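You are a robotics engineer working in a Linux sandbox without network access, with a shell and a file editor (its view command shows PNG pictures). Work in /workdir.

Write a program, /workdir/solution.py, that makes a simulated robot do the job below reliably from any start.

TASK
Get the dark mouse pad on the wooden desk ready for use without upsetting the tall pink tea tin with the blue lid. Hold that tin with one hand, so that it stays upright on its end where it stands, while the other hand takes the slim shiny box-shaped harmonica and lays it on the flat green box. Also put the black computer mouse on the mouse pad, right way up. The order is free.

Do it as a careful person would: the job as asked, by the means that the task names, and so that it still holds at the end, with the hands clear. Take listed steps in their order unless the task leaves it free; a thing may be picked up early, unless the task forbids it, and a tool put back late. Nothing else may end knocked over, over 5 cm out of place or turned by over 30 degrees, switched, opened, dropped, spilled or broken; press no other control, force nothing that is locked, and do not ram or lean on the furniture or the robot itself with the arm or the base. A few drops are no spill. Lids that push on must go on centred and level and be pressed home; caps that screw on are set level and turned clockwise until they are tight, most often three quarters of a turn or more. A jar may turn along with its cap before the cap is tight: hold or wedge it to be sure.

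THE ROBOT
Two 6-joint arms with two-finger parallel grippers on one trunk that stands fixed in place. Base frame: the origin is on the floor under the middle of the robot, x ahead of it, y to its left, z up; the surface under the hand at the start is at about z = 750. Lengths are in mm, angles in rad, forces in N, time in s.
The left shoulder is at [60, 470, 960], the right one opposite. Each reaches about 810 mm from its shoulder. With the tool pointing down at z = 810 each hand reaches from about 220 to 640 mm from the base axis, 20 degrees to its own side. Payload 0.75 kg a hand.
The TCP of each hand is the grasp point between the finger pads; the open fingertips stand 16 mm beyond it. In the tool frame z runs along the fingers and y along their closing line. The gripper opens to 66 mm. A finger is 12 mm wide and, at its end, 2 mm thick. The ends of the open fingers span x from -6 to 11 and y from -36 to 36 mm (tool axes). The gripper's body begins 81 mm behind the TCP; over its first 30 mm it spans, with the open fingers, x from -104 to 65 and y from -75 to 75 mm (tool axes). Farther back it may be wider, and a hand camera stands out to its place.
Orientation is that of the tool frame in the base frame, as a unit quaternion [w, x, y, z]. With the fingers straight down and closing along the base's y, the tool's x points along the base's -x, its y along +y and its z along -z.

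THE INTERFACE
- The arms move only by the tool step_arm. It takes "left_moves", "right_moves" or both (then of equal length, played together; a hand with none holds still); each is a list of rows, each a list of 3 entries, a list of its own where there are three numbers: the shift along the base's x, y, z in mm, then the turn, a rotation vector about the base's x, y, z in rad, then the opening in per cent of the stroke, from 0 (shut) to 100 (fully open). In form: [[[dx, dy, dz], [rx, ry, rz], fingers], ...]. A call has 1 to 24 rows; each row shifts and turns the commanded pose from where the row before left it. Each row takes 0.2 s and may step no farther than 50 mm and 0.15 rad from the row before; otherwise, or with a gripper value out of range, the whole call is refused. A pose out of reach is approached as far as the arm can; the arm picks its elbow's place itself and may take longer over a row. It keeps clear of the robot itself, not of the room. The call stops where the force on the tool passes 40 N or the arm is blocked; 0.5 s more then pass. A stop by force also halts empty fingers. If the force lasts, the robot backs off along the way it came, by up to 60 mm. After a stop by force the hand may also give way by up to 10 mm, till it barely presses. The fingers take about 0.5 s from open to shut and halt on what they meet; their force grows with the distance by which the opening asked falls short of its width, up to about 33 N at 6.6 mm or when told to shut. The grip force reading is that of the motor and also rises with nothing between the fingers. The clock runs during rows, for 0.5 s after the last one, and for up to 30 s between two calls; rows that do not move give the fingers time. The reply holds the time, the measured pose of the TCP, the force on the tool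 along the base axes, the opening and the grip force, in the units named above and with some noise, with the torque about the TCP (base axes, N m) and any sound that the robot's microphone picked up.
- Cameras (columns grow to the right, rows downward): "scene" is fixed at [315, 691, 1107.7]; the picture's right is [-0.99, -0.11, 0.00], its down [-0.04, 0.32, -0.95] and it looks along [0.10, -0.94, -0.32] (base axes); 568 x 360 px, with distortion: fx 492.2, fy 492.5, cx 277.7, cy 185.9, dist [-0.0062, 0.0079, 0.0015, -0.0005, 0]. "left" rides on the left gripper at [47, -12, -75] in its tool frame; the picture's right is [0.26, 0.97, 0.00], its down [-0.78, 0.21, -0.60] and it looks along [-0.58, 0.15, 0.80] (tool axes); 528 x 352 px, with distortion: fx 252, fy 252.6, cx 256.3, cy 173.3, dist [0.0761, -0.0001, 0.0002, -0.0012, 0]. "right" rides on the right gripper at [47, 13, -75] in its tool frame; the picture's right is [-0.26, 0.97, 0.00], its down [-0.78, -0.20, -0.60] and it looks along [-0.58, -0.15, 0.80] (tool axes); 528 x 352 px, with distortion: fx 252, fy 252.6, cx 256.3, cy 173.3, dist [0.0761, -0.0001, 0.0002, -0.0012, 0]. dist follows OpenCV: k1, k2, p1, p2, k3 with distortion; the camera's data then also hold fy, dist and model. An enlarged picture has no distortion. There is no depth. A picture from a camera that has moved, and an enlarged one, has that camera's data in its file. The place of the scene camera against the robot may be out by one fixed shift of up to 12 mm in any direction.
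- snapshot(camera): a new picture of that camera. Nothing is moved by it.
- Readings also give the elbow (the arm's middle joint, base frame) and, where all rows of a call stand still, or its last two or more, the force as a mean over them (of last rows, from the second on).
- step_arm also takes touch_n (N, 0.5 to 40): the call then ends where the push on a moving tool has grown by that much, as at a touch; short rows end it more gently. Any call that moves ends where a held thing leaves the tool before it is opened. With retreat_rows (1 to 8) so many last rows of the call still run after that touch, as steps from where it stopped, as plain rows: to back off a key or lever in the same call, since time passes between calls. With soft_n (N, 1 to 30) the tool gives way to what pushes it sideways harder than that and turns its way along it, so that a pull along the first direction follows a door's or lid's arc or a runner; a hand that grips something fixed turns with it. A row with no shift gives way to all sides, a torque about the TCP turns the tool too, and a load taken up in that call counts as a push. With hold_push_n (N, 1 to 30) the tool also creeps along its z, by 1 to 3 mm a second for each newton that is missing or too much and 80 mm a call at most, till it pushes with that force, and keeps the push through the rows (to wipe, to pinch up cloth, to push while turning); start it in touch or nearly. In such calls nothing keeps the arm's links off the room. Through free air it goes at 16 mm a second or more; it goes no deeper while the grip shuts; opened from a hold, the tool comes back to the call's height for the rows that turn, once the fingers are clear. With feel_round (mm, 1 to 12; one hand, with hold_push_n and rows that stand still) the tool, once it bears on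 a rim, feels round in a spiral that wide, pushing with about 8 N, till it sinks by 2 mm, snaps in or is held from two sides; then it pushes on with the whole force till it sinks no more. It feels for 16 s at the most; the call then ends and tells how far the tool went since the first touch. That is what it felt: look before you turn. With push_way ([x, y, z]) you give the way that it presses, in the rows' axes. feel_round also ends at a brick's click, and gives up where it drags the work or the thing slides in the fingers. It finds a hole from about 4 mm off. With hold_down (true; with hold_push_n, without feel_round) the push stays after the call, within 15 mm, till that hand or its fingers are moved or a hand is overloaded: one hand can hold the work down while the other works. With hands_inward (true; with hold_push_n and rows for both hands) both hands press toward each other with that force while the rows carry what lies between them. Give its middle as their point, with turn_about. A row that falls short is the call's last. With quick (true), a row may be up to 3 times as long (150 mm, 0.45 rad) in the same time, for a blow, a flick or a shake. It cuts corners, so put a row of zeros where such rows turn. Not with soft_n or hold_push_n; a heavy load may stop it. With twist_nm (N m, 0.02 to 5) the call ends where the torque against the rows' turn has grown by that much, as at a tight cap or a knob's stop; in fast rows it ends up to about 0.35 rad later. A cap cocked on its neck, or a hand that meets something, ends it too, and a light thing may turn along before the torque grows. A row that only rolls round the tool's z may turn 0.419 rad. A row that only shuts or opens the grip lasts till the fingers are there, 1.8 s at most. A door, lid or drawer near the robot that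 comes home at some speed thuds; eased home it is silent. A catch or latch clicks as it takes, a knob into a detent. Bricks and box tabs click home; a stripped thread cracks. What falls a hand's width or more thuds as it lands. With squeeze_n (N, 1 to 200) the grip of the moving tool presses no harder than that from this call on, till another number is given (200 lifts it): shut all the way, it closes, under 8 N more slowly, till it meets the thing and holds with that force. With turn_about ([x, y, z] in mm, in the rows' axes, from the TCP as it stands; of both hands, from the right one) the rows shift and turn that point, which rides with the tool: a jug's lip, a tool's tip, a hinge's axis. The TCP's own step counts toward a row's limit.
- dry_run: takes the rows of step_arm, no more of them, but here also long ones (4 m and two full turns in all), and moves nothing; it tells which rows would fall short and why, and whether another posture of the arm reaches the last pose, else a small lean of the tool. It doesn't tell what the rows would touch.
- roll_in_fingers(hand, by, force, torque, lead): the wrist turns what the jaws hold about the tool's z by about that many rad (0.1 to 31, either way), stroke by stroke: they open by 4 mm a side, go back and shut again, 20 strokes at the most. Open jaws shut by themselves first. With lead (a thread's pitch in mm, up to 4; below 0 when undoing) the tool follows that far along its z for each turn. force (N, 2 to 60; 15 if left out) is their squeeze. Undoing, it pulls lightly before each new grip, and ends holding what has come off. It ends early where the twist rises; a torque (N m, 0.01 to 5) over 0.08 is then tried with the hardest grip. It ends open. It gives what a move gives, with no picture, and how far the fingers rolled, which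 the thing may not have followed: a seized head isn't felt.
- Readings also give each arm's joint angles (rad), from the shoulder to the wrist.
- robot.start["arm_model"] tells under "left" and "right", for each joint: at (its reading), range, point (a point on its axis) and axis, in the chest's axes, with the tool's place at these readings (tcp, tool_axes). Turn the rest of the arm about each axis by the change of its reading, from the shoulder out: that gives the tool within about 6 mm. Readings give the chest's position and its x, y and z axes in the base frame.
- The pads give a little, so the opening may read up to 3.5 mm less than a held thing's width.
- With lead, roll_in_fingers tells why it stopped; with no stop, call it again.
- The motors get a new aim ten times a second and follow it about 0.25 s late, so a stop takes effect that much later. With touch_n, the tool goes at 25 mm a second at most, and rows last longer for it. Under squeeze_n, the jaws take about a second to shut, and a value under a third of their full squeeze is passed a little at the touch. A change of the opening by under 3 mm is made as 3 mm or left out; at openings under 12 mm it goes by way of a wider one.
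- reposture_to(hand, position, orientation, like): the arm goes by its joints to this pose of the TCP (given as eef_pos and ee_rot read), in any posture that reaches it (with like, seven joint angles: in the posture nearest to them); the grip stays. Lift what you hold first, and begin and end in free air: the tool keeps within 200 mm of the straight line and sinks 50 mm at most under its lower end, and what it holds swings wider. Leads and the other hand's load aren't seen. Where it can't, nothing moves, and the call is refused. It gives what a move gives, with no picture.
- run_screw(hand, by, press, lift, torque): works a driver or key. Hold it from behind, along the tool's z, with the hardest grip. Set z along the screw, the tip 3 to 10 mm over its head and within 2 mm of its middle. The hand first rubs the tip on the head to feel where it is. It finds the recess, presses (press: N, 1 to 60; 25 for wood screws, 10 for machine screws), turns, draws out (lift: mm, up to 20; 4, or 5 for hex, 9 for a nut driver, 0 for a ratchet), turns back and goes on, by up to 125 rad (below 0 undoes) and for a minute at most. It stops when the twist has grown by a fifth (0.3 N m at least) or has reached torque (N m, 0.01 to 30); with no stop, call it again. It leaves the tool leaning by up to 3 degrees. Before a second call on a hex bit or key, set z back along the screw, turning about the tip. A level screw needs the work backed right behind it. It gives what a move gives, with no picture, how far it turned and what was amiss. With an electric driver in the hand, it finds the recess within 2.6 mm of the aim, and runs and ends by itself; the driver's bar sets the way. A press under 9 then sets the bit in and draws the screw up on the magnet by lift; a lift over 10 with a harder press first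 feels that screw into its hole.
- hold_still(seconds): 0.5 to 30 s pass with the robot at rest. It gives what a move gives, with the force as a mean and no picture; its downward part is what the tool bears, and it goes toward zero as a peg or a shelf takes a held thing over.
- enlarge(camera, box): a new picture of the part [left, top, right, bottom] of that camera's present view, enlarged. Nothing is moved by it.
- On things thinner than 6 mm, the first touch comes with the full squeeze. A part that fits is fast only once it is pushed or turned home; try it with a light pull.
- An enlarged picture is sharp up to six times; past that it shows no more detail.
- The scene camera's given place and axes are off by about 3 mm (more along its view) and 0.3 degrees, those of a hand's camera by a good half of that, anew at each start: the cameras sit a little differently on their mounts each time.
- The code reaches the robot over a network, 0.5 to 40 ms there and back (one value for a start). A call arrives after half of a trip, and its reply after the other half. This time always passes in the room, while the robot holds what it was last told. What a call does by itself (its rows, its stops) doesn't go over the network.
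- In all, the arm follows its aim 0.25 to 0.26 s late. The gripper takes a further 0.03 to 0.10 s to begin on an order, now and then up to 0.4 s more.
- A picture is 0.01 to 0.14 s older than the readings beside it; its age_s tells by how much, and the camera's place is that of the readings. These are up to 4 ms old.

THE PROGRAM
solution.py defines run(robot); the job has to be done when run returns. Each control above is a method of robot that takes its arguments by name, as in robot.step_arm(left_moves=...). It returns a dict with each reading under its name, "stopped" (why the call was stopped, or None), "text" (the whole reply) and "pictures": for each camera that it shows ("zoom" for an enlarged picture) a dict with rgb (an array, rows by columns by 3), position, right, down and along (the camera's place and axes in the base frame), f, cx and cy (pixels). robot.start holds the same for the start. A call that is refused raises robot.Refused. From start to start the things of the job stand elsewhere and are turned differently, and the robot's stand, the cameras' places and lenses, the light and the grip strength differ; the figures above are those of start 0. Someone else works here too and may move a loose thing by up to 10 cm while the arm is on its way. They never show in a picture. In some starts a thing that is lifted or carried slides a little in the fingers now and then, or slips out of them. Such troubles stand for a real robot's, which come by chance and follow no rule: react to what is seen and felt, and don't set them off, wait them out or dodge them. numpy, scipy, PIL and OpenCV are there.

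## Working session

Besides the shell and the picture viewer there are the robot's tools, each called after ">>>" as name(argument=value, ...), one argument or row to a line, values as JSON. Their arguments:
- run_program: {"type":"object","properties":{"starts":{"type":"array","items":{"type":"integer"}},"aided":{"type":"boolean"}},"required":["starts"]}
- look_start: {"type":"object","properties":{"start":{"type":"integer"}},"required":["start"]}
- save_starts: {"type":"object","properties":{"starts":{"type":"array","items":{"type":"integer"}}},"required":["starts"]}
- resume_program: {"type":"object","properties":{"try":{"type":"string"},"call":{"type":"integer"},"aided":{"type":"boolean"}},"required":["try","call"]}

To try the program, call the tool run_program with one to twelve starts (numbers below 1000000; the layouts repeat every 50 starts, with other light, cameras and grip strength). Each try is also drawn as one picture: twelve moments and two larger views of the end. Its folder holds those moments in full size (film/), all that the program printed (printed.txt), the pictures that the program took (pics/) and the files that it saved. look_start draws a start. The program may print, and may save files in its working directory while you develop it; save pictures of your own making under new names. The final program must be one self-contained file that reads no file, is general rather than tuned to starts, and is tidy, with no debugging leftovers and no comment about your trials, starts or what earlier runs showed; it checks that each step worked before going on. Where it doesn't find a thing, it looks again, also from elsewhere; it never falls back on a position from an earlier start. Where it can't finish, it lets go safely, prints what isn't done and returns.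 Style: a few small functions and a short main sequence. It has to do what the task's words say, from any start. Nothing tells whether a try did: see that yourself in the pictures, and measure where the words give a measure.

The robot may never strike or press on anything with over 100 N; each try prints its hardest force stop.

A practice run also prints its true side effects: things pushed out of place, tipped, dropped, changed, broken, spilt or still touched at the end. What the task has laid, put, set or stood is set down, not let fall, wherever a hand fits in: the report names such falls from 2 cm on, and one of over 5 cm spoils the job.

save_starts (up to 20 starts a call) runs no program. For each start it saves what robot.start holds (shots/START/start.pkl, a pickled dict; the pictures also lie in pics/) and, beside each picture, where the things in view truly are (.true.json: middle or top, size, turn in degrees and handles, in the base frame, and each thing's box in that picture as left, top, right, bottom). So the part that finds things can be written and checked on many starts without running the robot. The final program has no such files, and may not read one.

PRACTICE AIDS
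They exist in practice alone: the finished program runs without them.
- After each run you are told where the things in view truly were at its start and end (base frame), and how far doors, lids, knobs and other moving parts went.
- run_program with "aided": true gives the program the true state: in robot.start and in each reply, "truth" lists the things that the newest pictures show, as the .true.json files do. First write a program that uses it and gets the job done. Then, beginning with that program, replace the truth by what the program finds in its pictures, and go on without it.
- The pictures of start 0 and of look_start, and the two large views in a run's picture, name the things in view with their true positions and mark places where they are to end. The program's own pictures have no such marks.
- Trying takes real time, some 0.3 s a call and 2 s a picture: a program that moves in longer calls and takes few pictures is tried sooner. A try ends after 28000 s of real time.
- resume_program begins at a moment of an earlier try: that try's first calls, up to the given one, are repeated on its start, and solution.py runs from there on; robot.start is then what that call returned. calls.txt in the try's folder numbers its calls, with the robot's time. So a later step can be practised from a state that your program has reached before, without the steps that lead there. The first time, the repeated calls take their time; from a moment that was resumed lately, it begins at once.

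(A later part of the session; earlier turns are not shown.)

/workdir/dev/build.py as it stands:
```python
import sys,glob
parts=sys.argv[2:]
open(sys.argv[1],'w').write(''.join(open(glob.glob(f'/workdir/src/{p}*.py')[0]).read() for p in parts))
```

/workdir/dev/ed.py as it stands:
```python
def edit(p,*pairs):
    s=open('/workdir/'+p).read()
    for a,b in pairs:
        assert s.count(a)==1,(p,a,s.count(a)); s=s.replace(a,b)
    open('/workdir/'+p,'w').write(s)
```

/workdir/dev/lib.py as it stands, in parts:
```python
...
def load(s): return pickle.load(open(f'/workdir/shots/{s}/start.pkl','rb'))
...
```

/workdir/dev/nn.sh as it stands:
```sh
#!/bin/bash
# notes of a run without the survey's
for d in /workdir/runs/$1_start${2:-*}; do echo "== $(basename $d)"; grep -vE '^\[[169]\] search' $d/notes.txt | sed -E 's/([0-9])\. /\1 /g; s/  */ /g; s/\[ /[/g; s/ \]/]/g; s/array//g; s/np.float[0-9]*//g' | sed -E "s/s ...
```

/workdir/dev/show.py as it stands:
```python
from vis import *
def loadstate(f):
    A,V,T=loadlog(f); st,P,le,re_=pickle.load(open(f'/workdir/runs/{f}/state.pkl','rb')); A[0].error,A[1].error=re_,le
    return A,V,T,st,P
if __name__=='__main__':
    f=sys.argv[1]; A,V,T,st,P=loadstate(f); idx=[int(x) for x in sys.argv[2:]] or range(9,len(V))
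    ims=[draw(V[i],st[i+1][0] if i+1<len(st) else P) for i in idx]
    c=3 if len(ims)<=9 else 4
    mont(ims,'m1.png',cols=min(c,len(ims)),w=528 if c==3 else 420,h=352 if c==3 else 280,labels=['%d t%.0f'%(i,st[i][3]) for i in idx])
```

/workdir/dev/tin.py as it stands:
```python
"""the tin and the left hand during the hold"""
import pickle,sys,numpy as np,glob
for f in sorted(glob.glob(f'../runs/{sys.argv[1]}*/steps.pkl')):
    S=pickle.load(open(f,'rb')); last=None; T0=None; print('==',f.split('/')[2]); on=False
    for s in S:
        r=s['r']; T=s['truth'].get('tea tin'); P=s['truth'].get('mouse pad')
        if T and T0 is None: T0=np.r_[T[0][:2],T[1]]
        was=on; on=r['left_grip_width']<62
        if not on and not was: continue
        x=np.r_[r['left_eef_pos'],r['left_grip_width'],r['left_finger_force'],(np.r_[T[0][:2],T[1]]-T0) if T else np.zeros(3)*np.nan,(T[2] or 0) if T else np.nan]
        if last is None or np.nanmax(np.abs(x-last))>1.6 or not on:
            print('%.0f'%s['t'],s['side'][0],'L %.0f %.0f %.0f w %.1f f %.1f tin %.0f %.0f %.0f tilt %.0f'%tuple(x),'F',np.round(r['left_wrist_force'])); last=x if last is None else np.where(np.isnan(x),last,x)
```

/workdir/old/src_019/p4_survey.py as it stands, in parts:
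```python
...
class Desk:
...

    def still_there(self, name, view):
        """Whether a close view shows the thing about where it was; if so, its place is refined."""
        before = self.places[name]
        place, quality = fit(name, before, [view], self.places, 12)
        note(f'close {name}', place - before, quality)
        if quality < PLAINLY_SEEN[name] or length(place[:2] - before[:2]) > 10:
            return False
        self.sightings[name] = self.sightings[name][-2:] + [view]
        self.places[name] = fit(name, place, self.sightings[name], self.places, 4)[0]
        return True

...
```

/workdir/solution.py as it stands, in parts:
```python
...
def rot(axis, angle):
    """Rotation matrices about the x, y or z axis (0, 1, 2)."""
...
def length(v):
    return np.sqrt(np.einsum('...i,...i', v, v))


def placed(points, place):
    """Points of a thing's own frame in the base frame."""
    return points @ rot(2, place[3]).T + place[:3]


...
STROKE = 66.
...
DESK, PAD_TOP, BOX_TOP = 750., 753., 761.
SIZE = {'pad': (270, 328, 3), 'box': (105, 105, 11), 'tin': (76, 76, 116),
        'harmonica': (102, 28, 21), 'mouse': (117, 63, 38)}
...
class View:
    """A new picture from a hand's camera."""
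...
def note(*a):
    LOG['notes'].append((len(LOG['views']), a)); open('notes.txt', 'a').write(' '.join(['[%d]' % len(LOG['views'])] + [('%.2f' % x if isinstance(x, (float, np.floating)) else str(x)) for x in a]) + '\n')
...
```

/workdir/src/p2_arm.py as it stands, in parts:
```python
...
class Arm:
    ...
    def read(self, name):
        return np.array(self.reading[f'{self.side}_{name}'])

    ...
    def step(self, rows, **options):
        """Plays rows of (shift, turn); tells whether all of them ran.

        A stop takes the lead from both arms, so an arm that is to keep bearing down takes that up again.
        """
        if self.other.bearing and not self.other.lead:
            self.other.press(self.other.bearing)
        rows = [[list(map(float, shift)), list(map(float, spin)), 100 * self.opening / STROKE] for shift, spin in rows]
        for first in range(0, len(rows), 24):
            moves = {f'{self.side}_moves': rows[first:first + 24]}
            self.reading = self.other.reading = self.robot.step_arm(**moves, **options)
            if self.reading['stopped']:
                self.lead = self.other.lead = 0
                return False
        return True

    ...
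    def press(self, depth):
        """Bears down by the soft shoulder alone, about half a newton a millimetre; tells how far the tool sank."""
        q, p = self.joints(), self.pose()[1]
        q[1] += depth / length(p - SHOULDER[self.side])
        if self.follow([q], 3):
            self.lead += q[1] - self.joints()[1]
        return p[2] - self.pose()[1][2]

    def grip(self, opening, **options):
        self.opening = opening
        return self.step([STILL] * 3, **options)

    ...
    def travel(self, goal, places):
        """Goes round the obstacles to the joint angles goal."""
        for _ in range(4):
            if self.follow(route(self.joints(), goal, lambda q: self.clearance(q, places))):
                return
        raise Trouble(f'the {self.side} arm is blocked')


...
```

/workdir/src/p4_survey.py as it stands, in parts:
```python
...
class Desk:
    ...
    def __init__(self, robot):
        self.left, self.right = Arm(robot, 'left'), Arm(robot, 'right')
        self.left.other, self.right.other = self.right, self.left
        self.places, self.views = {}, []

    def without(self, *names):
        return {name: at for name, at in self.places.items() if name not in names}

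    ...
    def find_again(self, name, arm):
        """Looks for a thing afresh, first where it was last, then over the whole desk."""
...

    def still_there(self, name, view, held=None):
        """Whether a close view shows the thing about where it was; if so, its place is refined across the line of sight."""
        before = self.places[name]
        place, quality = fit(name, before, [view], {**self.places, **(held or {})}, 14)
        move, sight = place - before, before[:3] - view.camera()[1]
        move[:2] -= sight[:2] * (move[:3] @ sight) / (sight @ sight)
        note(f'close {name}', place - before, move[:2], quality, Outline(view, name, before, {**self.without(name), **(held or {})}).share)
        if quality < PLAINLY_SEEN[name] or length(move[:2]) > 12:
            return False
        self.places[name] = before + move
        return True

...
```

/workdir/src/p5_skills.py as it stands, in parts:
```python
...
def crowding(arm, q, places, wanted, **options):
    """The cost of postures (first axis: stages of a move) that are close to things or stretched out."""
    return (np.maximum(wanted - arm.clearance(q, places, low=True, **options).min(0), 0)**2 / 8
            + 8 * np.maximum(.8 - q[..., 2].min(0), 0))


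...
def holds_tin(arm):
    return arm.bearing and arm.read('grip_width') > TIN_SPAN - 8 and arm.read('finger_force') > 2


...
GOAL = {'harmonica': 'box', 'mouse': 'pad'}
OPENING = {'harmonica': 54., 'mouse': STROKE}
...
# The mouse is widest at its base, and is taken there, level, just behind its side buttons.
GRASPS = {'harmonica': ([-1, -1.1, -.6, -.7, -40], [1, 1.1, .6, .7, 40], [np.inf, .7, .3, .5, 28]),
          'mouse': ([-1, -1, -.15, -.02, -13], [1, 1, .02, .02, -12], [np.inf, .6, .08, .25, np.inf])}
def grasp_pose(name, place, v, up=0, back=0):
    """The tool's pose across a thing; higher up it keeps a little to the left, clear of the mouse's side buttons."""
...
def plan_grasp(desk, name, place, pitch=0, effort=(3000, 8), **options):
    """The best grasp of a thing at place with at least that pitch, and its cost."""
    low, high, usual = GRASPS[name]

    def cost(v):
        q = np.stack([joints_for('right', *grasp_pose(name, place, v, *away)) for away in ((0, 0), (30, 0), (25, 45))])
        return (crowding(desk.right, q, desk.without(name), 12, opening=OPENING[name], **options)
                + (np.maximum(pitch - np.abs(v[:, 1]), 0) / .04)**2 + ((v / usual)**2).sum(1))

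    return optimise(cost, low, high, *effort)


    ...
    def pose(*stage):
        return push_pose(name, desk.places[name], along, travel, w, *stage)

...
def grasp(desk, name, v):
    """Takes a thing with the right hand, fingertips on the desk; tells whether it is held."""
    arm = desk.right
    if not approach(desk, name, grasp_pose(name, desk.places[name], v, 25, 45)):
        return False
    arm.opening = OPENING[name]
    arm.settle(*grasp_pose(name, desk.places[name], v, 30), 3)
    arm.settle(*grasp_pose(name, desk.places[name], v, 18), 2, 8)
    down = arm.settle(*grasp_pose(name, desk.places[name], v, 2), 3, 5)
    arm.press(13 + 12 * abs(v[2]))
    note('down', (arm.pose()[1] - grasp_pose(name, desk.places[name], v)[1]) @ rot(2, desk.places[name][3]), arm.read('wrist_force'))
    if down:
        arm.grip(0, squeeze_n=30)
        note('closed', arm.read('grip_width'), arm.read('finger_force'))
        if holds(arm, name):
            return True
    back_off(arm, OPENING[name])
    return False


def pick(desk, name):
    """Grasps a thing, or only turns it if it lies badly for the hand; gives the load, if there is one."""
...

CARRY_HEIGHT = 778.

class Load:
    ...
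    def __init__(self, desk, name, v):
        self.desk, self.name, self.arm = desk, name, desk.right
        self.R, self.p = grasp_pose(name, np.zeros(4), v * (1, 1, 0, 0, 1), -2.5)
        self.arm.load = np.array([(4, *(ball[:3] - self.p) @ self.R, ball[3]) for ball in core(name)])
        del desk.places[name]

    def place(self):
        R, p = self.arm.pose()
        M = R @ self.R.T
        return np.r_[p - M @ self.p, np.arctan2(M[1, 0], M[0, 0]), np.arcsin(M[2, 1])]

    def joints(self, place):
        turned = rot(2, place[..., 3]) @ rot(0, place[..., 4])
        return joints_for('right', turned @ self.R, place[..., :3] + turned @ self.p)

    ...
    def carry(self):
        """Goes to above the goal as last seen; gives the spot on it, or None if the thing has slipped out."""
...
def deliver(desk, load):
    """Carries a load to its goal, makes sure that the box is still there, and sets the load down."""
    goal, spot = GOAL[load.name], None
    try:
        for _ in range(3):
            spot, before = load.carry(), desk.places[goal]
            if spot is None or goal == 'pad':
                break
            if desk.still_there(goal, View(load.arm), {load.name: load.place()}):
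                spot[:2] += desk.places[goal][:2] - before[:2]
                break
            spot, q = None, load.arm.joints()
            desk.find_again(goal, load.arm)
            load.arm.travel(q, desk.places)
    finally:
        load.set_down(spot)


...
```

```bash
cd /workdir/dev; ./nn.sh 024 20; ./nn.sh 024 29; ./nn.sh 024 27; ./nn.sh 024 0; cat multi.py tr.py
```

```text
== 024_start20
[9] tin grip [2.75 0.59 0.28 -0.4] 0.60
[10] close tin [-1.21 -1.32 0 0] [-0.91 -1.03] 0.94 0.85
[10] pressed 4.51 [0.07 1.88 -0.9] [-14.1 5.5 11.3] 55.0
[10] squeezed 53.4 11.0
[10] held [0.34 1.66 -0.48] [-15.4 5.9 10.5] 53.8 6.1
[10] grasp harmonica 0.00 [0.14 -0.53 -0.46 -0.51 1.6] 3.97
[11] close harmonica [1.35 0.58 0 -0] [1.23 0.58] 0.57 1.00
[11] down [-0.08 -1.26 0.58] [-20.6 -17.4 11.3]
[11] closed 32.0 30.6
[11] carry [0.12 0.04 2.76 -149.51 44.5 0 -0.25 0.05] 2.89
[12] close box [9.31 -13.15 0 0.2] [9.22 -13.06] 0.13 0.33
[14] search box [435.6 -197.3 750 1.04] 0.40 [0.0, 0.4, 0.21, 0.17, 0.18]
[16] search box [435.42 -197.43 750 1.05] 0.35 [0.0, 0.35]
[18] search box [435.75 -197.61 750 1.04] 0.37 [0.0, 0.37, 0.23, 0.14]
[18] STOP right 221.20 row 23  at 40 N (the readings are fro [6.9 5.1 2.6] [0.64 0.91 0.46 0.32 2.21 0.83]
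[18] set [-86.7 -46.21 30.58 -0.05 0.26] [5.6 4 6.9] 26.9
[18] tin after [558.95 191.07 866.13] [-3.6 2.9 13.6] 50.3 6.4
== 024_start29
[9] tin grip [3.45 0.53 0.71 -0.26] 13.30
[10] close tin [0.61 0 0 0] [0.6 0.04] 0.93 0.98
[10] pressed 4.34 [0.83 0.65 -0.19] [-5.6 10.5 10.8] 54.9
[10] squeezed 47.8 8.8
[10] held [2.46 -1 2.11] [-1.8 2.9 12.7] 47.7 7.7
[10] grasp harmonica 0.00 [-0.98 -0.24 -0.6 -0.31 -30.8] 6.83
[11] close harmonica [1.32 -1.68 0 0.02] [1.45 -0.83] 0.80 1.00
[11] down [-0.67 0.87 -2.01] [-14.7 -15.3 10.9]
[11] closed 0.0 26.1
[12] close harmonica [18.07 20.43 0 0.03] [14.91 14.83] 0.71 1.00
[14] search harmonica [572.38 71.09 753 2.11] 0.96 [0.0, 0.96, 0.65, 0.68, 0.58]
[14] grasp harmonica 0.00 [-0.92 -0.6 -0.6 -0.7 -34.3] 19.21
[14] shove None 20.01
[15] close harmonica [-1.12 -2.63 0 0.02] [-0.42 -0.51] 0.81 0.98
[15] down [2.17 1.42 -3.6] [8.2 7.5 8.2]
[15] closed 0.0 18.1
[16] close harmonica [19.86 7.86 0 -0.24] [16.55 3.74] 0.68 1.00
[18] search harmonica [595.04 80.14 753 2.05] 0.91 [0.0, 0.91, 0.67, 0.69, 0.5]
[18] grasp harmonica 0.00 [0.49 -0.75 -0.6 -0.7 -40] 124.20
[18] shove None 26.99
[18] tin after [389.77 63.91 867.34] [-0.1 0.4 9.2] 46.3 3.8
[18] grasp mouse 0.52 [-0.56 -0.66 -0.15 -0.02 -12.26] 9.39
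[18] shove (-42, 22, ([-0.81, 0.6 , 1.86, 16.25])) 2.68
[19] close mouse [0 2.62 0 0.05] [-0.3 2.41] 0.65 0.75
[20] close mouse [7.1 2.2 0 0.01] [6.62 2.29] 0.80 1.00
[20] grasp mouse 0.54 [0.25 -0.64 -0.01 -0.02 -12.91] 1.16
[21] close mouse [0.45 -0.04 0 -0] [0.44 -0.04] 0.73 1.00
[21] down [-0.95 -1.47 -0.02] [-8.3 -8 12.9]
[21] closed 61.6 33.1
[21] carry [0.77 -1 0.36 17.59 -13.27 25.22 -0.42 0.29] 18.86
[21] set [2.61 3.62 10.21 0 0.01] [-9.4 -11.9 13.5] 61.6
[22] close pad [0.76 -4.19 0 0] [0.9 -4.05] 0.60 0.22
[23] close mouse [2.12 -7.24 0 0.04] [2.24 -7.15] 0.60 1.00
== 024_start27
[9] tin grip [2.12 0.53 0.27 0.69] 9.71
[10] close tin [3.2 1.14 0 -0.01] [3.14 1.26] 0.88 0.88
[10] pressed 4.74 [-0.32 0.11 -1.88] [0.1 2 13] 54.2
[10] squeezed 51.1 11.3
[10] held [0.96 -0.39 -1.8] [5.8 -1 14.5] 51.1 6.1
[10] grasp harmonica 0.00 [-0.85 0.88 -0.23 0.61 -25.54] 28.03
[10] shove None 21.35
[11] close harmonica [0.29 -3.56 0 -0] [0.22 -3.13] 0.67 1.00
[11] down [-0.01 2.4 1.2] [0.9 0.8 14.2]
[11] closed 31.2 30.7
[11] carry [-0.56 0.31 -1.23 97.29 -73 32.38 -0.39 -0.11] 25.51
[12] close box [0 0 0 0.] [0 0.] 0 0.01
[14] search box [331.26 -141.06 750 0.1] 0.65 [0.0, 0.65, 0.41, 0.18, 0.34]
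[14] carry [0.09 -0.27 0.03 2.87 2.2 0 0.03 0.06] 18.18
[15] close box [0 0 0 0.] [0 0.] 0 0.04
[17] search box [332.81 -138.28 750 0.11] 0.65 [0.0, 0.65, 0.36, 0.17, 0.17]
[17] carry [0.09 -0.24 0.04 0.19 -4.23 0 -0.2 -0.13] 18.25
[18] close box [0 0 0 0.] [0 0.] 0 0.02
[20] search box [331.81 -137.75 750 0.12] 0.65 [0.0, 0.65, 0.39, 0.26, 0.25]
[20] STOP right 275.50 row 10  at 40 N (the readings are fro [-1.7 2.8 1] [1.19 0.78 1.6 -0.89 1.28 -0.71]
[20] set [6.09 9.32 15.73 0.01 -0.04] [-1.7 2.8 1] 26.9
[21] close box [2.07 3.88 0 0.02] [2.07 3.88] 0.88 0.95
[22] close harmonica [6.4 -3.77 0 -0.02] [6.4 -3.77] 0.72 1.00
[22] tin after [435.67 64.86 868.05] [-3.7 3.8 15.5] 50.3 5.1
[22] grasp mouse 0.68 [-0.49 -0.68 -0 -0.01 -12.9] 1.29
[23] close mouse [-1.05 3.02 0 -0] [-0.45 3.07] 0.66 1.00
[23] down [-1.67 -0.86 -3.22] [-6.3 -7.1 10.9]
[23] closed 61.2 31.2
[23] carry [1 -1 0.22 2.69 2.02 24.42 -0.65 0.23] 30.55
[23] set [2.11 2.71 5.22 0.01 0] [-15.1 -17.8 11.1] 59.3
[24] close pad [-0.97 -1.24 0 0.01] [-0.87 -1.03] 0.86 0.47
[25] close mouse [3.07 0.22 0 -0.04] [2.19 0.27] 0.67 1.00
== 024_start0
[9] tin grip [0.9 0.65 -0.35 -0.82] 1.49
[10] close tin [4.38 -3.86 0 -0.05] [2.47 -3.63] 0.68 0.73
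[10] pressed 3.93 [-1.37 -1.17 1.1] [-8.1 6.4 10.9] 54.9
[10] squeezed 52.3 10.9
[10] held [-1.23 -1.52 1.17] [-3.5 1.9 11.8] 52.4 6.8
[10] grasp harmonica 0.00 [-0.79 -0.91 -0.29 -0.68 -7.24] 4.53
[11] close harmonica [-1.59 -3.48 0 0.05] [-0.11 -0.36] 0.69 1.00
[11] down [-0.74 2.17 -3.47] [2.2 1.4 5.8]
[11] closed 32.8 32.5
[11] carry [0.02 0.61 -1.81 113.32 98.92 0 0.25 0.24] 11.96
[11] STOP right 179.90 row 20 the held thing left the tool
[11] set [0 0 27.74 0 0] [-2.8 -2.4 -0.8] 0.0
[12] close box [1.23 -0.04 0 0.01] [1.23 -0.04] 0.84 0.93
[13] close harmonica [6.98 4.53 0 0.15] [3.67 2.3] 0.84 0.79
[13] grasp harmonica 0.00 [0.42 -0.8 0.04 0.04 -17.17] 1.71
[14] close harmonica [3.46 3.65 0 -0.02] [3.3 3.34] 0.57 1.00
[14] down [-0.54 -1.02 -1.08] [1.1 0.5 6.3]
[14] closed 27.2 33.1
[14] carry [0.68 -0.63 -1.63 -150 -150 6.5 -0.61 -0.09] 33.11
[15] close box [1.36 0.73 0 -0.01] [1.23 0.8] 0.72 0.54
[15] set [3.79 1.44 3.07 -0 0.01] [-2 -0.3 9] 27.2
[16] close box [-1.46 -0.49 0 0.01] [-1.44 -0.48] 0.84 0.96
[17] close harmonica [-1.21 0.25 0 -0.03] [-1.21 0.25] 0.58 1.00
[17] tin after [480 58.06 868.61] [0.3 0 12.4] 49.1 5.9
[17] grasp mouse 0.06 [-0.92 0.16 -0.08 0 -12.18] 1.04
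[18] close mouse [2.33 0.65 0 0.01] [1.98 0.52] 0.75 1.00
[18] down [-3.18 1 -2.06] [-3.4 -3.3 13.3]
[18] closed 60.5 33.2
[18] carry [-0.86 -1 -2.86 -44.98 34.67 0 -0.55 0.19] 4.13
[18] STOP right 344.10 row 8 the held thing left the tool
[18] set [0 0 42.38 0 0] [10.9 8.3 0.8] 0.0
[19] close pad [4.13 1.81 0 -0.01] [3.71 1.4] 0.84 0.44
[20] close mouse [2.51 -3.64 0 -0.08] [2.36 -3.52] 0.54 1.00
[20] grasp mouse 0.12 [-0.43 -0.12 -0 0 -12.56] 0.04
[21] close mouse [0.04 -2.61 0 -0.03] [-0.4 -2.32] 0.46 1.00
[21] down [-0.04 -1.57 0.17] [-8.6 -7.3 11]
[21] closed 61.5 32.5
[21] carry [-0.87 -0.93 1.4 -1.35 -0.54 0.03 -0.05 0.02] 1.60
[21] STOP right 386.70 row 17 the held thing left the tool
[21] set [0 0 38.38 0 0] [16 13.1 6.9] 0.0
[22] close pad [-2.3 0.81 0 -0] [-2.1 1] 0.83 0.34
[23] close mouse [-11.12 6.12 0 -0.1] [-10.69 6.44] 0.49 1.00
[25] search mouse [502.48 -60.8 753 0.53] 0.53 [0.0, 0.53, 0.46, 0.33, 0.31]
"""multi.py run:view ... draws views with the places known just after them"""
from show import *
ims=[];lab=[];C={}
for a in sys.argv[1:]:
    f,i=a.split(':'); i=int(i); f=f.replace('_','_start')
    if f not in C: C[f]=loadstate(f)
    A,V,T,st,P=C[f]; ims.append(draw(V[i],st[i+1][0] if i+1<len(st) else P)); lab.append(a)
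c=3 if len(ims)>4 else 2
mont(ims,'m1.png',cols=min(c,len(ims)),w=480,h=320,labels=lab)
"""print changes of true places over a run"""
import pickle,sys,numpy as np
S=pickle.load(open(f'../runs/{sys.argv[1]}/steps.pkl','rb')); last={}; lim=float(sys.argv[2]) if len(sys.argv)>2 else 1.2
for s in S:
    out=[]
    for k,v in s['truth'].items():
        if not isinstance(v,tuple): out.append('%s %.2f'%(k,v)); continue
        x=np.r_[v[0],v[1],v[2] or 0]
        if k in last and np.abs(x-last[k]).max()>lim: out.append('%s %s'%(k.split()[-1],np.round(x-last[k],1))); last[k]=x
        last.setdefault(k,x)
    if out: print('%.0f'%s['t'],s['side'][0],'v%d'%s['views'],s['n'],'cmd',s['shift'].round(),'w %.0f'%s['r'][s['side']+'_grip_width'],'|',' '.join(out))
```

```bash
cd /workdir/dev; export OMP_NUM_THREADS=1 OPENBLAS_NUM_THREADS=1; python tr.py 024_start20 3; echo; python tr.py 024_start0 4 | tail -32;  python multi.py 024_20:11 024_20:12 024_20:13 024_20:14 024_20:15 024_20:16 024_27:11 024_27:12 024_27:13
```

```text
134 r v11 3 cmd [0. 0. 0.] w 32 | harmonica [  0.   0.   0. -15.   1.]
140 r v11 9 cmd [ 8.  7. 51.] w 28 | tin [ 0. -4.  0.  0.  0.] harmonica [ 1.  1.  3. -8.  9.]
149 r v11 40 cmd [-230.  -38.    2.] w 28 | harmonica [-242.  -50.   13.   62.   -6.]
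163 r v11 60 cmd [  45. -129.  -17.] w 28 | harmonica [  60. -145.   -6. -266.    8.] box [ 50. -36.   0.  24.   0.]
166 r v12 11 cmd [  4.  15. 189.] w 28 | harmonica [  9.  27. 181.  14.   3.]
171 r v13 22 cmd [ 2. -8.  5.] w 28 | harmonica [ -3.  -5.   5. -91.   9.]
182 r v14 43 cmd [ 73. 158. -42.] w 28 | harmonica [ 87. 165. -23. 186.  -6.]
193 r v15 49 cmd [   6. -118.   52.] w 28 | harmonica [  -2. -118.   26.   96.   11.]
203 r v16 41 cmd [-20. 100. -52.] w 28 | harmonica [ -11.   99.  -24. -150.   10.]
211 r v17 30 cmd [   3. -124.   57.] w 28 | harmonica [  -7. -128.   30. -135.   -6.]
221 r v18 74 cmd [  -0.   -7. -200.] w 28 | harmonica [-53. -17.  -4.  -1. -15.]
241 r v18 82 cmd [ -38.  -28. -236.] w 27 | harmonica [ -38.  -29. -192.    2.    4.]
242 l v18 3 cmd [0. 0. 0.] w 66 | tin [-1. -4.  0.  0.  0.]

141 r v10 83 cmd [ 410.  283. -280.] w 66 | tin [5. 3. 0. 0. 0.]
163 r v11 3 cmd [0. 0. 0.] w 33 | harmonica [  5.   6.   0. -19.   0.]
170 r v11 10 cmd [ 7.  5. 52.] w 28 | harmonica [  3.   3.   7. -11.   7.]
180 r v11 45 cmd [ 13. -13.   7.] w 0 | harmonica [ 15. -16.  -7. -36.  -7.]
226 r v14 10 cmd [ 7.  6. 59.] w 27 | tin [ 5.  3.  0. -1.  0.] harmonica [ 2.  1. 19.  1.  1.]
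271 r v14 200 cmd [-260. -228.    9.] w 27 | harmonica [-251. -258.   34.  279.    6.]
275 r v14 17 cmd [ 30.  33. -44.] w 27 | harmonica [ 23.  29. -35. -12.  -5.]
278 r v15 9 cmd [10. 11.  4.] w 27 | harmonica [12. 12.  1. -1. -1.]
280 r v15 8 cmd [ -4.  -7. -19.] w 27 | harmonica [ -2.  -4. -10.   0.  -1.]
336 r v18 10 cmd [10.  7. 61.] w 60 | mouse [-1. -1. 20. -1.  1.]
344 r v18 60 cmd [-65. 109.   4.] w 0 | mouse [-30.  54. -18. -70.   2.]
379 r v21 10 cmd [ 9.  7. 58.] w 62 | mouse [-3. -4. 19.  3. -1.]
383 r v21 15 cmd [ -8.  36. -18.] w 62 | mouse [-1. 43.  5. 37.  3.]
387 r v21 24 cmd [ 1. 43.  0.] w 0 | mouse [ -9.  39. -23.  19.  -5.]
```

View /workdir/dev/m1.png

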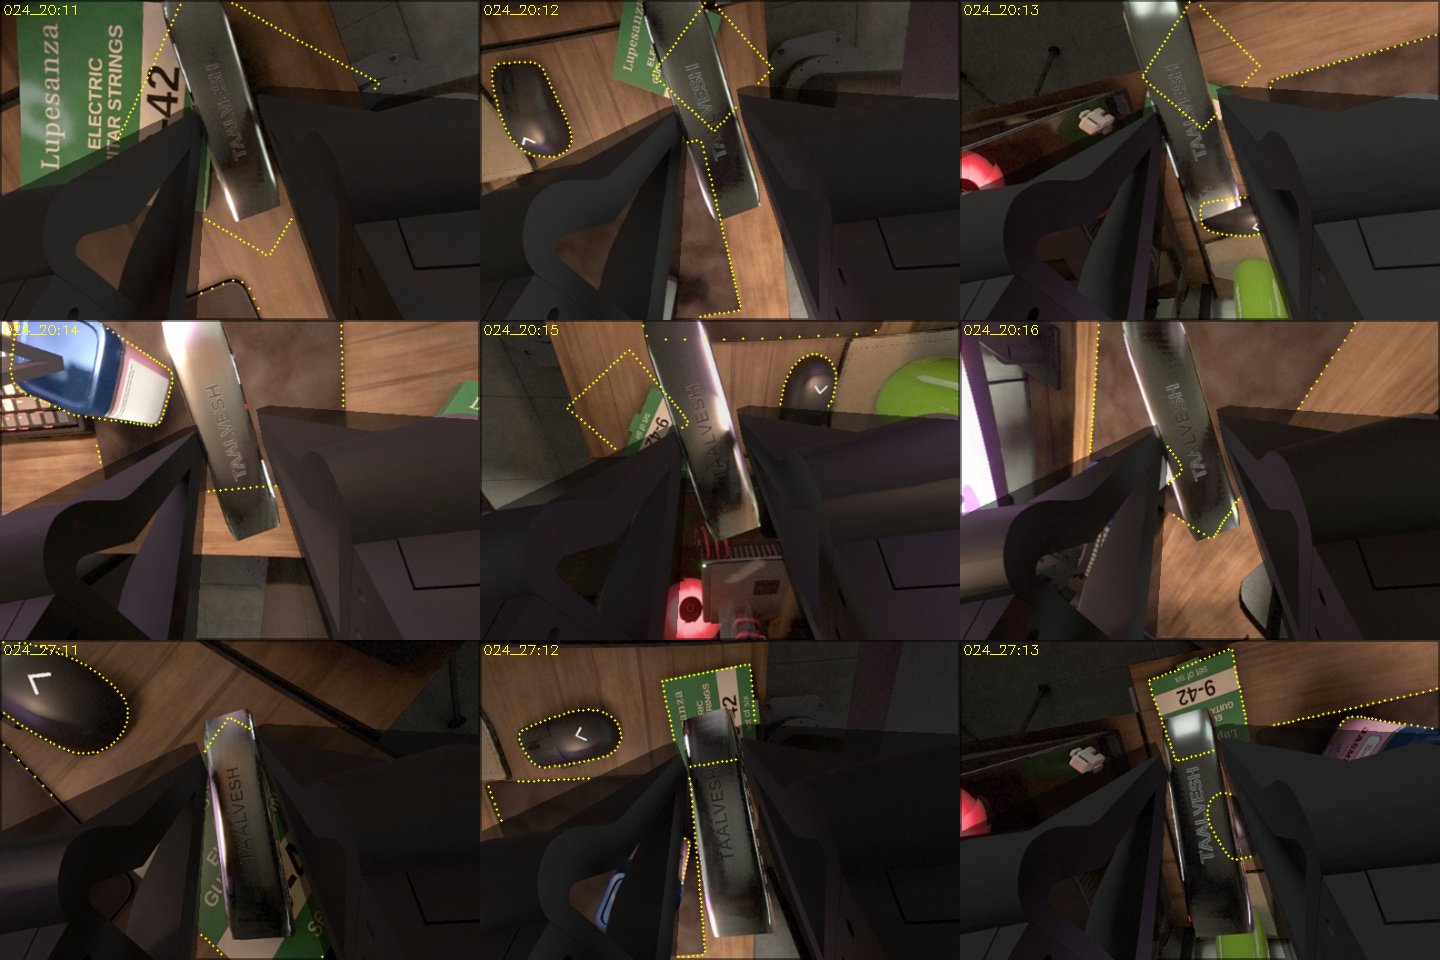

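```bash
cd /workdir/dev; cat > ld.py <<'E'
"""held thing in the tool frame, truth against model"""
import pickle,sys,numpy as np,glob
np.set_printoptions(precision=2,suppress=True,linewidth=200)
for f in sorted(glob.glob(f'../runs/{sys.argv[1]}*/steps.pkl')):
  S=pickle.load(open(f,'rb')); print('==',f.split('/')[2])
  for s in S:
    if s['side']!='right' or s['opening']>0 or s['r']['right_grip_width']<15: continue
    R,p=s['pose']; k='harmonica' if s['r']['right_grip_width']<45 else 'wireless mouse'; T=s['truth'].get(k)
    if T and (len(sys.argv)<3 or k[0]==sys.argv[2]): print('%.0f'%s['t'],k[:3],'cmd',s['shift'].round(),'tcp',p.round(),'thing',np.round(T[0]),'tilt',T[2],'in tool',((T[0]-p)@R).round(),'zaxis',R[:,2])
E
python ld.py 024_start20 | head -8; python ld.py 024_start27 h | head -7; python ld.py 024_start11 h; python ld.py 024_start0 h
```

```text
== 024_start20
134 har cmd [0. 0. 0.] tcp [561.  17. 781.] thing [569.  28. 763.] tilt 1 in tool [-2.  0. 23.] zaxis [ 0.29  0.57 -0.77]
140 har cmd [ 8.  7. 51.] tcp [561.  16. 786.] thing [570.  29. 766.] tilt 10 in tool [-2.  1. 25.] zaxis [ 0.29  0.56 -0.78]
149 har cmd [-230.  -38.    2.] tcp [336. -28. 802.] thing [328. -21. 779.] tilt 4 in tool [-5.  0. 25.] zaxis [-0.46  0.3  -0.83]
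163 har cmd [  45. -129.  -17.] tcp [ 385. -155.  795.] thing [ 388. -166.  773.] tilt 12 in tool [-3. -6. 24.] zaxis [-0.14 -0.5  -0.85]
166 har cmd [  4.  15. 189.] tcp [ 392. -134.  979.] thing [ 397. -139.  954.] tilt 15 in tool [-2. -7. 25.] zaxis [-0.06 -0.29 -0.95]
171 har cmd [ 2. -8.  5.] tcp [ 395. -142.  984.] thing [ 394. -144.  959.] tilt 24 in tool [-5. -0. 25.] zaxis [-0.22 -0.08 -0.97]
182 har cmd [ 73. 158. -42.] tcp [465.  14. 958.] thing [481.  21. 936.] tilt 18 in tool [ 3. -3. 27.] zaxis [ 0.48  0.13 -0.87]
== 024_start27
165 har cmd [0. 0. 0.] tcp [574.  45. 774.] thing [564.  45. 763.] tilt 1 in tool [-15.  -2.   1.] zaxis [ 0.59  0.52 -0.62]
172 har cmd [ 8.  8. 59.] tcp [572.  46. 780.] thing [565.  45. 766.] tilt 7 in tool [-15.   1.   4.] zaxis [ 0.58  0.52 -0.63]
185 har cmd [ -10. -173.   34.] tcp [ 558. -128.  832.] thing [ 557. -122.  810.] tilt 7 in tool [-20.  -1.  11.] zaxis [ 0.77 -0.23 -0.6 ]
192 har cmd [-210.  -27.  -51.] tcp [ 346. -153.  797.] thing [ 346. -150.  777.] tilt 4 in tool [-17.  -2.  11.] zaxis [ 0.61 -0.5  -0.62]
197 har cmd [ -9.  23. 185.] tcp [ 331. -113.  978.] thing [333. -98. 965.] tilt 31 in tool [-18.  -6.   7.] zaxis [-0.01 -0.33 -0.94]
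203 har cmd [ 11. -19.   6.] tcp [ 343. -129.  992.] thing [ 371. -132.  980.] tilt 34 in tool [-30.  -3.   6.] zaxis [-0.23 -0.06 -0.97]
== 024_start11
150 har cmd [0. 0. 0.] tcp [532.  73. 768.] thing [543.  83. 764.] tilt 4 in tool [ 6. -3. 14.] zaxis [ 0.58  0.46 -0.67]
157 har cmd [ 6.  8. 57.] tcp [533.  72. 782.] thing [544.  82. 778.] tilt 5 in tool [ 7. -2. 13.] zaxis [ 0.57  0.46 -0.69]
171 har cmd [-132. -141.    5.] tcp [410. -65. 807.] thing [421. -76. 803.] tilt 9 in tool [ 7.  3. 14.] zaxis [ 0.68 -0.37 -0.63]
184 har cmd [-82. -97. -12.] tcp [ 329. -168.  793.] thing [ 311. -184.  789.] tilt 3 in tool [12.  3. 21.] zaxis [-0.48 -0.57 -0.67]
186 har cmd [  4.  -2. -21.] tcp [ 334. -169.  788.] thing [ 317. -184.  782.] tilt 1 in tool [12.  3. 20.] zaxis [-0.48 -0.52 -0.71]
188 har cmd [3. 4. 2.] tcp [ 339. -166.  789.] thing [ 321. -181.  783.] tilt 2 in tool [12.  3. 20.] zaxis [-0.47 -0.52 -0.71]
190 har cmd [ -7.  -7. -22.] tcp [ 336. -170.  778.] thing [ 318. -185.  772.] tilt 0 in tool [11.  3. 21.] zaxis [-0.49 -0.54 -0.69]
191 har cmd [ 3.  3. 10.] tcp [ 336. -170.  778.] thing [ 318. -185.  772.] tilt 0 in tool [11.  3. 21.] zaxis [-0.49 -0.54 -0.69]
== 024_start0
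163 har cmd [0. 0. 0.] tcp [605.  11. 780.] thing [603.  33. 763.] tilt 0 in tool [-1. 13. 24.] zaxis [ 0.4   0.7  -0.59]
170 har cmd [ 7.  5. 52.] tcp [604.  12. 790.] thing [606.  36. 770.] tilt 7 in tool [-1. 10. 30.] zaxis [ 0.39  0.7  -0.6 ]
220 har cmd [0. 0. 0.] tcp [610.  -4. 766.] thing [622.  20. 763.] tilt 0 in tool [15. -8. 21.] zaxis [ 0.49  0.53 -0.69]
226 har cmd [ 7.  6. 59.] tcp [611.  -4. 785.] thing [623.  21. 782.] tilt 1 in tool [16. -8. 21.] zaxis [ 0.48  0.53 -0.7 ]
271 har cmd [-260. -228.    9.] tcp [ 355. -222.  818.] thing [ 372. -237.  816.] tilt 7 in tool [13.  2. 19.] zaxis [ 0.57 -0.48 -0.67]
275 har cmd [ 30.  33. -44.] tcp [ 383. -188.  784.] thing [ 395. -208.  781.] tilt 2 in tool [13.  5. 19.] zaxis [ 0.48 -0.55 -0.69]
278 har cmd [10. 11.  4.] tcp [ 395. -177.  786.] thing [ 407. -196.  782.] tilt 1 in tool [13.  4. 18.] zaxis [ 0.49 -0.51 -0.7 ]
280 har cmd [ -4.  -7. -19.] tcp [ 393. -181.  776.] thing [ 405. -200.  772.] tilt 0 in tool [13.  4. 18.] zaxis [ 0.49 -0.52 -0.7 ]
281 har cmd [2. 3. 8.] tcp [ 394. -180.  776.] thing [ 405. -200.  772.] tilt 0 in tool [13.  5. 19.] zaxis [ 0.49 -0.52 -0.7 ]
```

```bash
cd /workdir/dev; python tin.py 024_start0 | tail -12; python tin.py 024_start20 | tail -7;  python tin.py 024_start29 | tail -8; cat > ev.py <<'E'
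"""things that moved while no fingertip was near"""
import pickle,sys,numpy as np,glob
for f in sorted(glob.glob(f'../runs/{sys.argv[1]}*/steps.pkl')):
    try: S=pickle.load(open(f,'rb'))
    except Exception: continue
    last={}; near={}
    for s in S or []:
        for k in last: near[k]=min([near.get(k,999)]+[np.linalg.norm(s['r'][h+'_eef_pos']-last[k]) for h in('left','right')])
        for k,v in s.get('truth',{}).items():
            if not isinstance(v,tuple) or k=='mouse pad': continue
            x=np.array(v[0])
            if k in last and np.linalg.norm(x-last[k])>15 and near[k]>75: print(f.split('/')[2],'%.0f'%s['t'],k,(x-last[k]).round(),'near %.0f'%near[k])
            last[k]=x; near[k]=min(np.linalg.norm(s['r'][h+'_eef_pos']-x) for h in('left','right'))
E
python ev.py 0
```

```text
105 l L 472 68 871 w 54.0 f 0.2 tin 0 0 0 tilt 0 F [-4.  5.  4.]
107 l L 474 68 868 w 54.1 f 0.1 tin 1 0 0 tilt 1 F [  2. -10.   2.]
109 l L 474 70 864 w 54.9 f 2.1 tin 1 1 0 tilt 1 F [-8.  6. 11.]
116 l L 474 69 864 w 52.3 f 10.9 tin 2 1 0 tilt 0 F [-4.  1. 12.]
117 l L 474 69 864 w 52.4 f 6.8 tin 3 2 0 tilt 0 F [-4.  2. 12.]
141 r L 476 71 864 w 52.3 f 6.5 tin 5 3 0 tilt 0 F [-1. -1. 12.]
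160 r L 477 72 864 w 52.3 f 6.7 tin 6 5 0 tilt 0 F [-0. -1. 12.]
180 r L 478 72 864 w 51.5 f 4.3 tin 7 5 0 tilt 0 F [ 5. -9.  2.]
182 l L 478 71 864 w 49.0 f 5.9 tin 7 5 0 tilt 0 F [-9. 12. 13.]
201 r L 479 71 864 w 49.0 f 5.9 tin 9 5 -1 tilt 0 F [-3.  2. 13.]
280 r L 481 72 864 w 49.1 f 5.6 tin 10 6 -1 tilt 0 F [ 0.  0. 12.]
292 l L 479 74 859 w 66.0 f 0.4 tin 10 6 -1 tilt 0 F [-4.  4. 11.]
105 l L 561 198 864 w 53.4 f 11.0 tin 0 -1 0 tilt 0 F [ 4.  1. 14.]
106 l L 561 198 864 w 53.8 f 6.1 tin 0 -1 0 tilt 0 F [-15.   6.  10.]
123 r L 561 197 864 w 53.8 f 6.4 tin 0 -3 0 tilt 0 F [-4.  2. 11.]
163 r L 560 195 863 w 53.4 f 6.0 tin -1 -4 0 tilt 0 F [ 1.  0. 12.]
221 r L 560 194 864 w 53.0 f 4.3 tin -1 -6 0 tilt 0 F [-10.   3.   1.]
224 l L 561 195 864 w 50.3 f 5.3 tin -1 -6 0 tilt 0 F [-1.  3. 15.]
242 l L 561 194 864 w 65.5 f 0.1 tin -1 -8 0 tilt 0 F [-9.  3. -2.]
104 l L 381 79 880 w 54.0 f 0.0 tin 0 0 0 tilt 0 F [-5. 12.  2.]
105 l L 383 76 869 w 54.1 f 0.1 tin 0 0 0 tilt 0 F [-5. 13.  4.]
106 l L 384 72 866 w 54.1 f 0.4 tin 0 -1 0 tilt 1 F [-5. 12.  3.]
108 l L 385 72 861 w 54.9 f 3.2 tin 0 -1 1 tilt 0 F [-6. 10. 11.]
113 l L 387 71 863 w 47.8 f 8.8 tin 2 -4 0 tilt 2 F [-1.  4. 12.]
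126 r L 387 71 862 w 46.9 f 5.5 tin 2 -6 0 tilt 0 F [-3.  8. 11.]
150 r L 386 69 862 w 46.5 f 4.8 tin 2 -8 0 tilt 0 F [-1.  2. 10.]
253 l L 385 68 862 w 66.0 f 0.0 tin 1 -9 0 tilt 0 F [ 1.  2. -0.]
019_start5 227 tea tin [-2. 17.  0.] near 280
020_start4 341 tea tin [ 3. 23.  0.] near 321
020_start4 341 harmonica [ 4. 23.  0.] near 136
```

```bash
cd /workdir/dev; python ld.py 024_start29 w; python ld.py 024_start27 w;  python ld.py 024_start34 w | tail -4; python - <<'E'
from ed import edit
edit('src/p2_arm.py',
('''        rows = [[list(map(float, shift)), list(map(float, spin)), 100 * self.opening / STROKE] for shift, spin in rows]
''','''        parts = [int(max(length(shift) / 48, length(spin) / .14)) + 1 for shift, spin in rows]
        rows = [[(shift / count).tolist(), (spin / count).tolist(), 100 * float(self.opening) / STROKE]
                for (shift, spin), count in zip(rows, parts) for _ in range(count)]
'''))
edit('src/p4_survey.py',("def still_there(self, name, view, held=None):","def still_there(self, name, view):"),
("{**self.places, **(held or {})}, 14)","self.places, 14)"),("{**self.without(name), **(held or {})}","self.places"))
edit('src/p5_skills.py',
("TIN_SPAN - 8 and","TIN_SPAN - 9 and"),
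("([-1, -1.1, -.6, -.7, -40], [1, 1.1, .6, .7, 40]","([-1, -1.1, -.45, -.7, -40], [1, 1.1, .45, .7, 40]"),
('''    low, high, usual = GRASPS[name]
''','''    low, high, usual = GRASPS[name]
    rest = desk.without(name, 'box' if place[2] >= BOX_TOP else None)
'''),
("crowding(desk.right, q, desk.without(name), 12, opening=OPENING[name], **options)","crowding(desk.right, q, rest, 12, opening=OPENING[name], **options)"),
('''    arm.press(13 + 12 * abs(v[2]))
    note('down', (arm.pose()[1] - grasp_pose(name, desk.places[name], v)[1]) @ rot(2, desk.places[name][3]), arm.read('wrist_force'))
    if down:
        arm.grip(0, squeeze_n=30)
        note('closed', arm.read('grip_width'), arm.read('finger_force'))
''','''    if down:
        arm.press(13)
        note('down', (arm.pose()[1] - grasp_pose(name, desk.places[name], v)[1]) @ rot(2, desk.places[name][3]), arm.read('wrist_force'))
        for opening in (44, 36) if abs(v[2]) > .15 else ():  # a rolled hand has to sink as it shuts
            arm.grip(opening, squeeze_n=8)
            arm.press(13)
            note('sunk', (arm.pose()[1] - grasp_pose(name, desk.places[name], v)[1]) @ rot(2, desk.places[name][3]), arm.read('wrist_force'), arm.read('grip_width'))
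        arm.grip(0, squeeze_n=30)
        note('closed', arm.read('grip_width'), arm.read('finger_force'), (arm.pose()[1] - grasp_pose(name, desk.places[name], v)[1])[2])
'''),
("CARRY_HEIGHT = 778.","CARRY_HEIGHT = 782."),
('''        self.R, self.p = grasp_pose(name, np.zeros(4), v * (1, 1, 0, 0, 1), -2.5)
''','''        (R, p), held = self.arm.pose(), np.array([v[4], 0, SIZE[name][2] / 2])
        self.R = grasp_pose(name, np.zeros(4), v * (1, 1, 0, 0, 1))[0]
        self.p = held - self.R @ ((placed(held, desk.places[name]) - p) @ R * (1, 0, 1))
'''),
('''    """Carries a load to its goal, makes sure that the box is still there, and sets the load down."""
    goal, spot = GOAL[load.name], None
    try:
        for _ in range(3):
            spot, before = load.carry(), desk.places[goal]
            if spot is None or goal == 'pad':
                break
            if desk.still_there(goal, View(load.arm), {load.name: load.place()}):
                spot[:2] += desk.places[goal][:2] - before[:2]
                break
            spot, q = None, load.arm.joints()
            desk.find_again(goal, load.arm)
            load.arm.travel(q, desk.places)
    finally:
''','''    """Carries a load to its goal and sets it down, also if there turns out to be no way."""
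    spot = None
    try:
        spot = load.carry()
    finally:
'''))
E
cd ..; python dev/build.py solution.py p1 p2 p3 p4 p5 x0; cd dev; OMP_NUM_THREADS=1 python fake.py 4 20 2>&1 | tail
```

```text
== 024_start29
348 wir cmd [0. 0. 0.] tcp [ 520. -159.  766.] thing [ 541. -164.  769.] tilt 0 in tool [19.  0. 11.] zaxis [ 0.58 -0.13 -0.8 ]
355 wir cmd [ 8.  8. 56.] tcp [ 521. -159.  788.] thing [ 541. -163.  791.] tilt 0 in tool [19.  0. 10.] zaxis [ 0.58 -0.13 -0.81]
358 wir cmd [22. 60.  3.] tcp [547. -98. 811.] thing [ 566. -109.  815.] tilt 16 in tool [20.  1. 10.] zaxis [ 0.64 -0.07 -0.77]
363 wir cmd [ -8.  86. -22.] tcp [538. -13. 789.] thing [560.  -9. 791.] tilt 2 in tool [19. -0. 11.] zaxis [ 0.58  0.1  -0.81]
366 wir cmd [ 4.  4. -6.] tcp [544.  -8. 785.] thing [564.  -4. 789.] tilt 4 in tool [19. -1. 10.] zaxis [ 0.61  0.11 -0.79]
368 wir cmd [ -5.  -6. -26.] tcp [541.  -8. 776.] thing [560.  -5. 782.] tilt 11 in tool [18. -0.  7.] zaxis [ 0.61  0.1  -0.79]
369 wir cmd [ 3.  4. 16.] tcp [542.  -9. 776.] thing [560.  -5. 782.] tilt 11 in tool [18. -1.  7.] zaxis [ 0.6   0.1  -0.79]
== 024_start27
339 wir cmd [0. 0. 0.] tcp [ 495. -125.  769.] thing [ 517. -124.  769.] tilt 1 in tool [-17.  -4.  13.] zaxis [ 0.6   0.12 -0.79]
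347 wir cmd [ 8.  8. 61.] tcp [ 495. -125.  795.] thing [ 516. -126.  791.] tilt 5 in tool [-14.  -5.  16.] zaxis [ 0.61  0.12 -0.78]
353 wir cmd [36. 58.  5.] tcp [527. -65. 816.] thing [548. -73. 813.] tilt 17 in tool [-15.  -1.  16.] zaxis [ 0.66 -0.06 -0.75]
361 wir cmd [ 29.  49. -19.] tcp [556. -12. 794.] thing [576.  -8. 791.] tilt 7 in tool [-14.  -5.  15.] zaxis [ 0.54  0.26 -0.8 ]
364 wir cmd [ 5.  3. -5.] tcp [563.  -9. 789.] thing [583.  -5. 786.] tilt 6 in tool [-14.  -5.  15.] zaxis [ 0.59  0.27 -0.76]
366 wir cmd [ -5.  -5. -25.] tcp [561. -11. 777.] thing [581.  -7. 774.] tilt 5 in tool [-13.  -5.  15.] zaxis [ 0.58  0.27 -0.77]
367 wir cmd [ 2.  3. 12.] tcp [562. -11. 778.] thing [581.  -7. 774.] tilt 5 in tool [-12.  -4.  15.] zaxis [ 0.58  0.27 -0.77]
507 wir cmd [-50.  96. -24.] tcp [437.  69. 787.] thing [458.  75. 794.] tilt 1 in tool [21. -2.  8.] zaxis [ 0.63  0.12 -0.76]
510 wir cmd [ 1.  9. -4.] tcp [438.  80. 783.] thing [460.  85. 790.] tilt 1 in tool [21. -0. 10.] zaxis [ 0.64  0.16 -0.75]
513 wir cmd [ -3.  -7. -25.] tcp [436.  76. 765.] thing [457.  82. 772.] tilt 0 in tool [21. -1.  9.] zaxis [ 0.64  0.15 -0.75]
514 wir cmd [1. 2. 7.] tcp [436.  76. 765.] thing [457.  81. 772.] tilt 0 in tool [21. -1.  9.] zaxis [ 0.64  0.14 -0.75]
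 4  23s rows 855 views 16 [6, 84, 52] | ti 0.0 gr 0.7 ca 0.3 gr 0.9 ca 0.6 | har 2 mouse [-37. -71.] 
20 158s rows 1437 views 39 [7, 107, 30] | ti 0.7 gr 4.4 ca 24.5 gr 1083.4 sh 8.3 gr 1088.6 sh 7.9 gr 1093.0 sh 8.1 gr 1083.7 sh 8.6 gr 1086.4 sh 8.4 gr 1083.9 sh 8.1 gr 1098.0 sh 8.1 gr 1094.2 sh 7.8 gr 1087.9 sh 7.8 gr 1090.5 sh 8.0 | har 9 mouse [  67. -241.] the harmonica is not to be seen the mouse could not be brought onto the pad
```

```bash
head -24 /tmp/fake20/notes.txt | tail -17 | cut -c1-150
```

```text
[10] close tin [1.66 1.99 0.   0.01] [1.26 1.59] 1.00 0.86
[10] pressed 7.34 [-1.13  0.35 -2.34] [-0.3  0.  -1. ] 54.0
[10] squeezed 54 5
[10] held [-0.68  0.21  0.46] [-0.3  0.  -1. ] 54 5
[10] grasp harmonica 0.00 [ 0.92 -0.67 -0.4  -0.64  2.52] 4.41
[11] close harmonica [ 0.19  0.79  0.   -0.  ] [0.16 0.78] 0.96 1.00
[11] down [  0.19   3.45 -10.52] [-0.7  0.3  0.2]
[11] sunk [  0.2    4.01 -12.6 ] [-0.7  0.3  0.2] 44.00000000000001
[11] sunk [  0.21   4.61 -14.74] [-0.7  0.3  0.2] 36.0
[11] closed 27 5 -20.99
[11] carry [   0.59   -0.21   -3.3   -77.07 -100.16    0.14    0.13   -0.3 ] 24.47
[11] set [-1.79 -2.31 -6.53  0.   -0.01] [-0.7  0.3  0.2] 27
[12] close box [-1.22  0.85  0.    0.01] [-1.22  0.85] 0.96 1.00
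[13] close harmonica [-12.2   -9.55   0.     0.25] [-12.2   -9.55] 0.18 1.00
[15] search harmonica None 0 [0.0]
[17] search harmonica None 0 [0.0]
[19] search harmonica None 0 [0.0]
```

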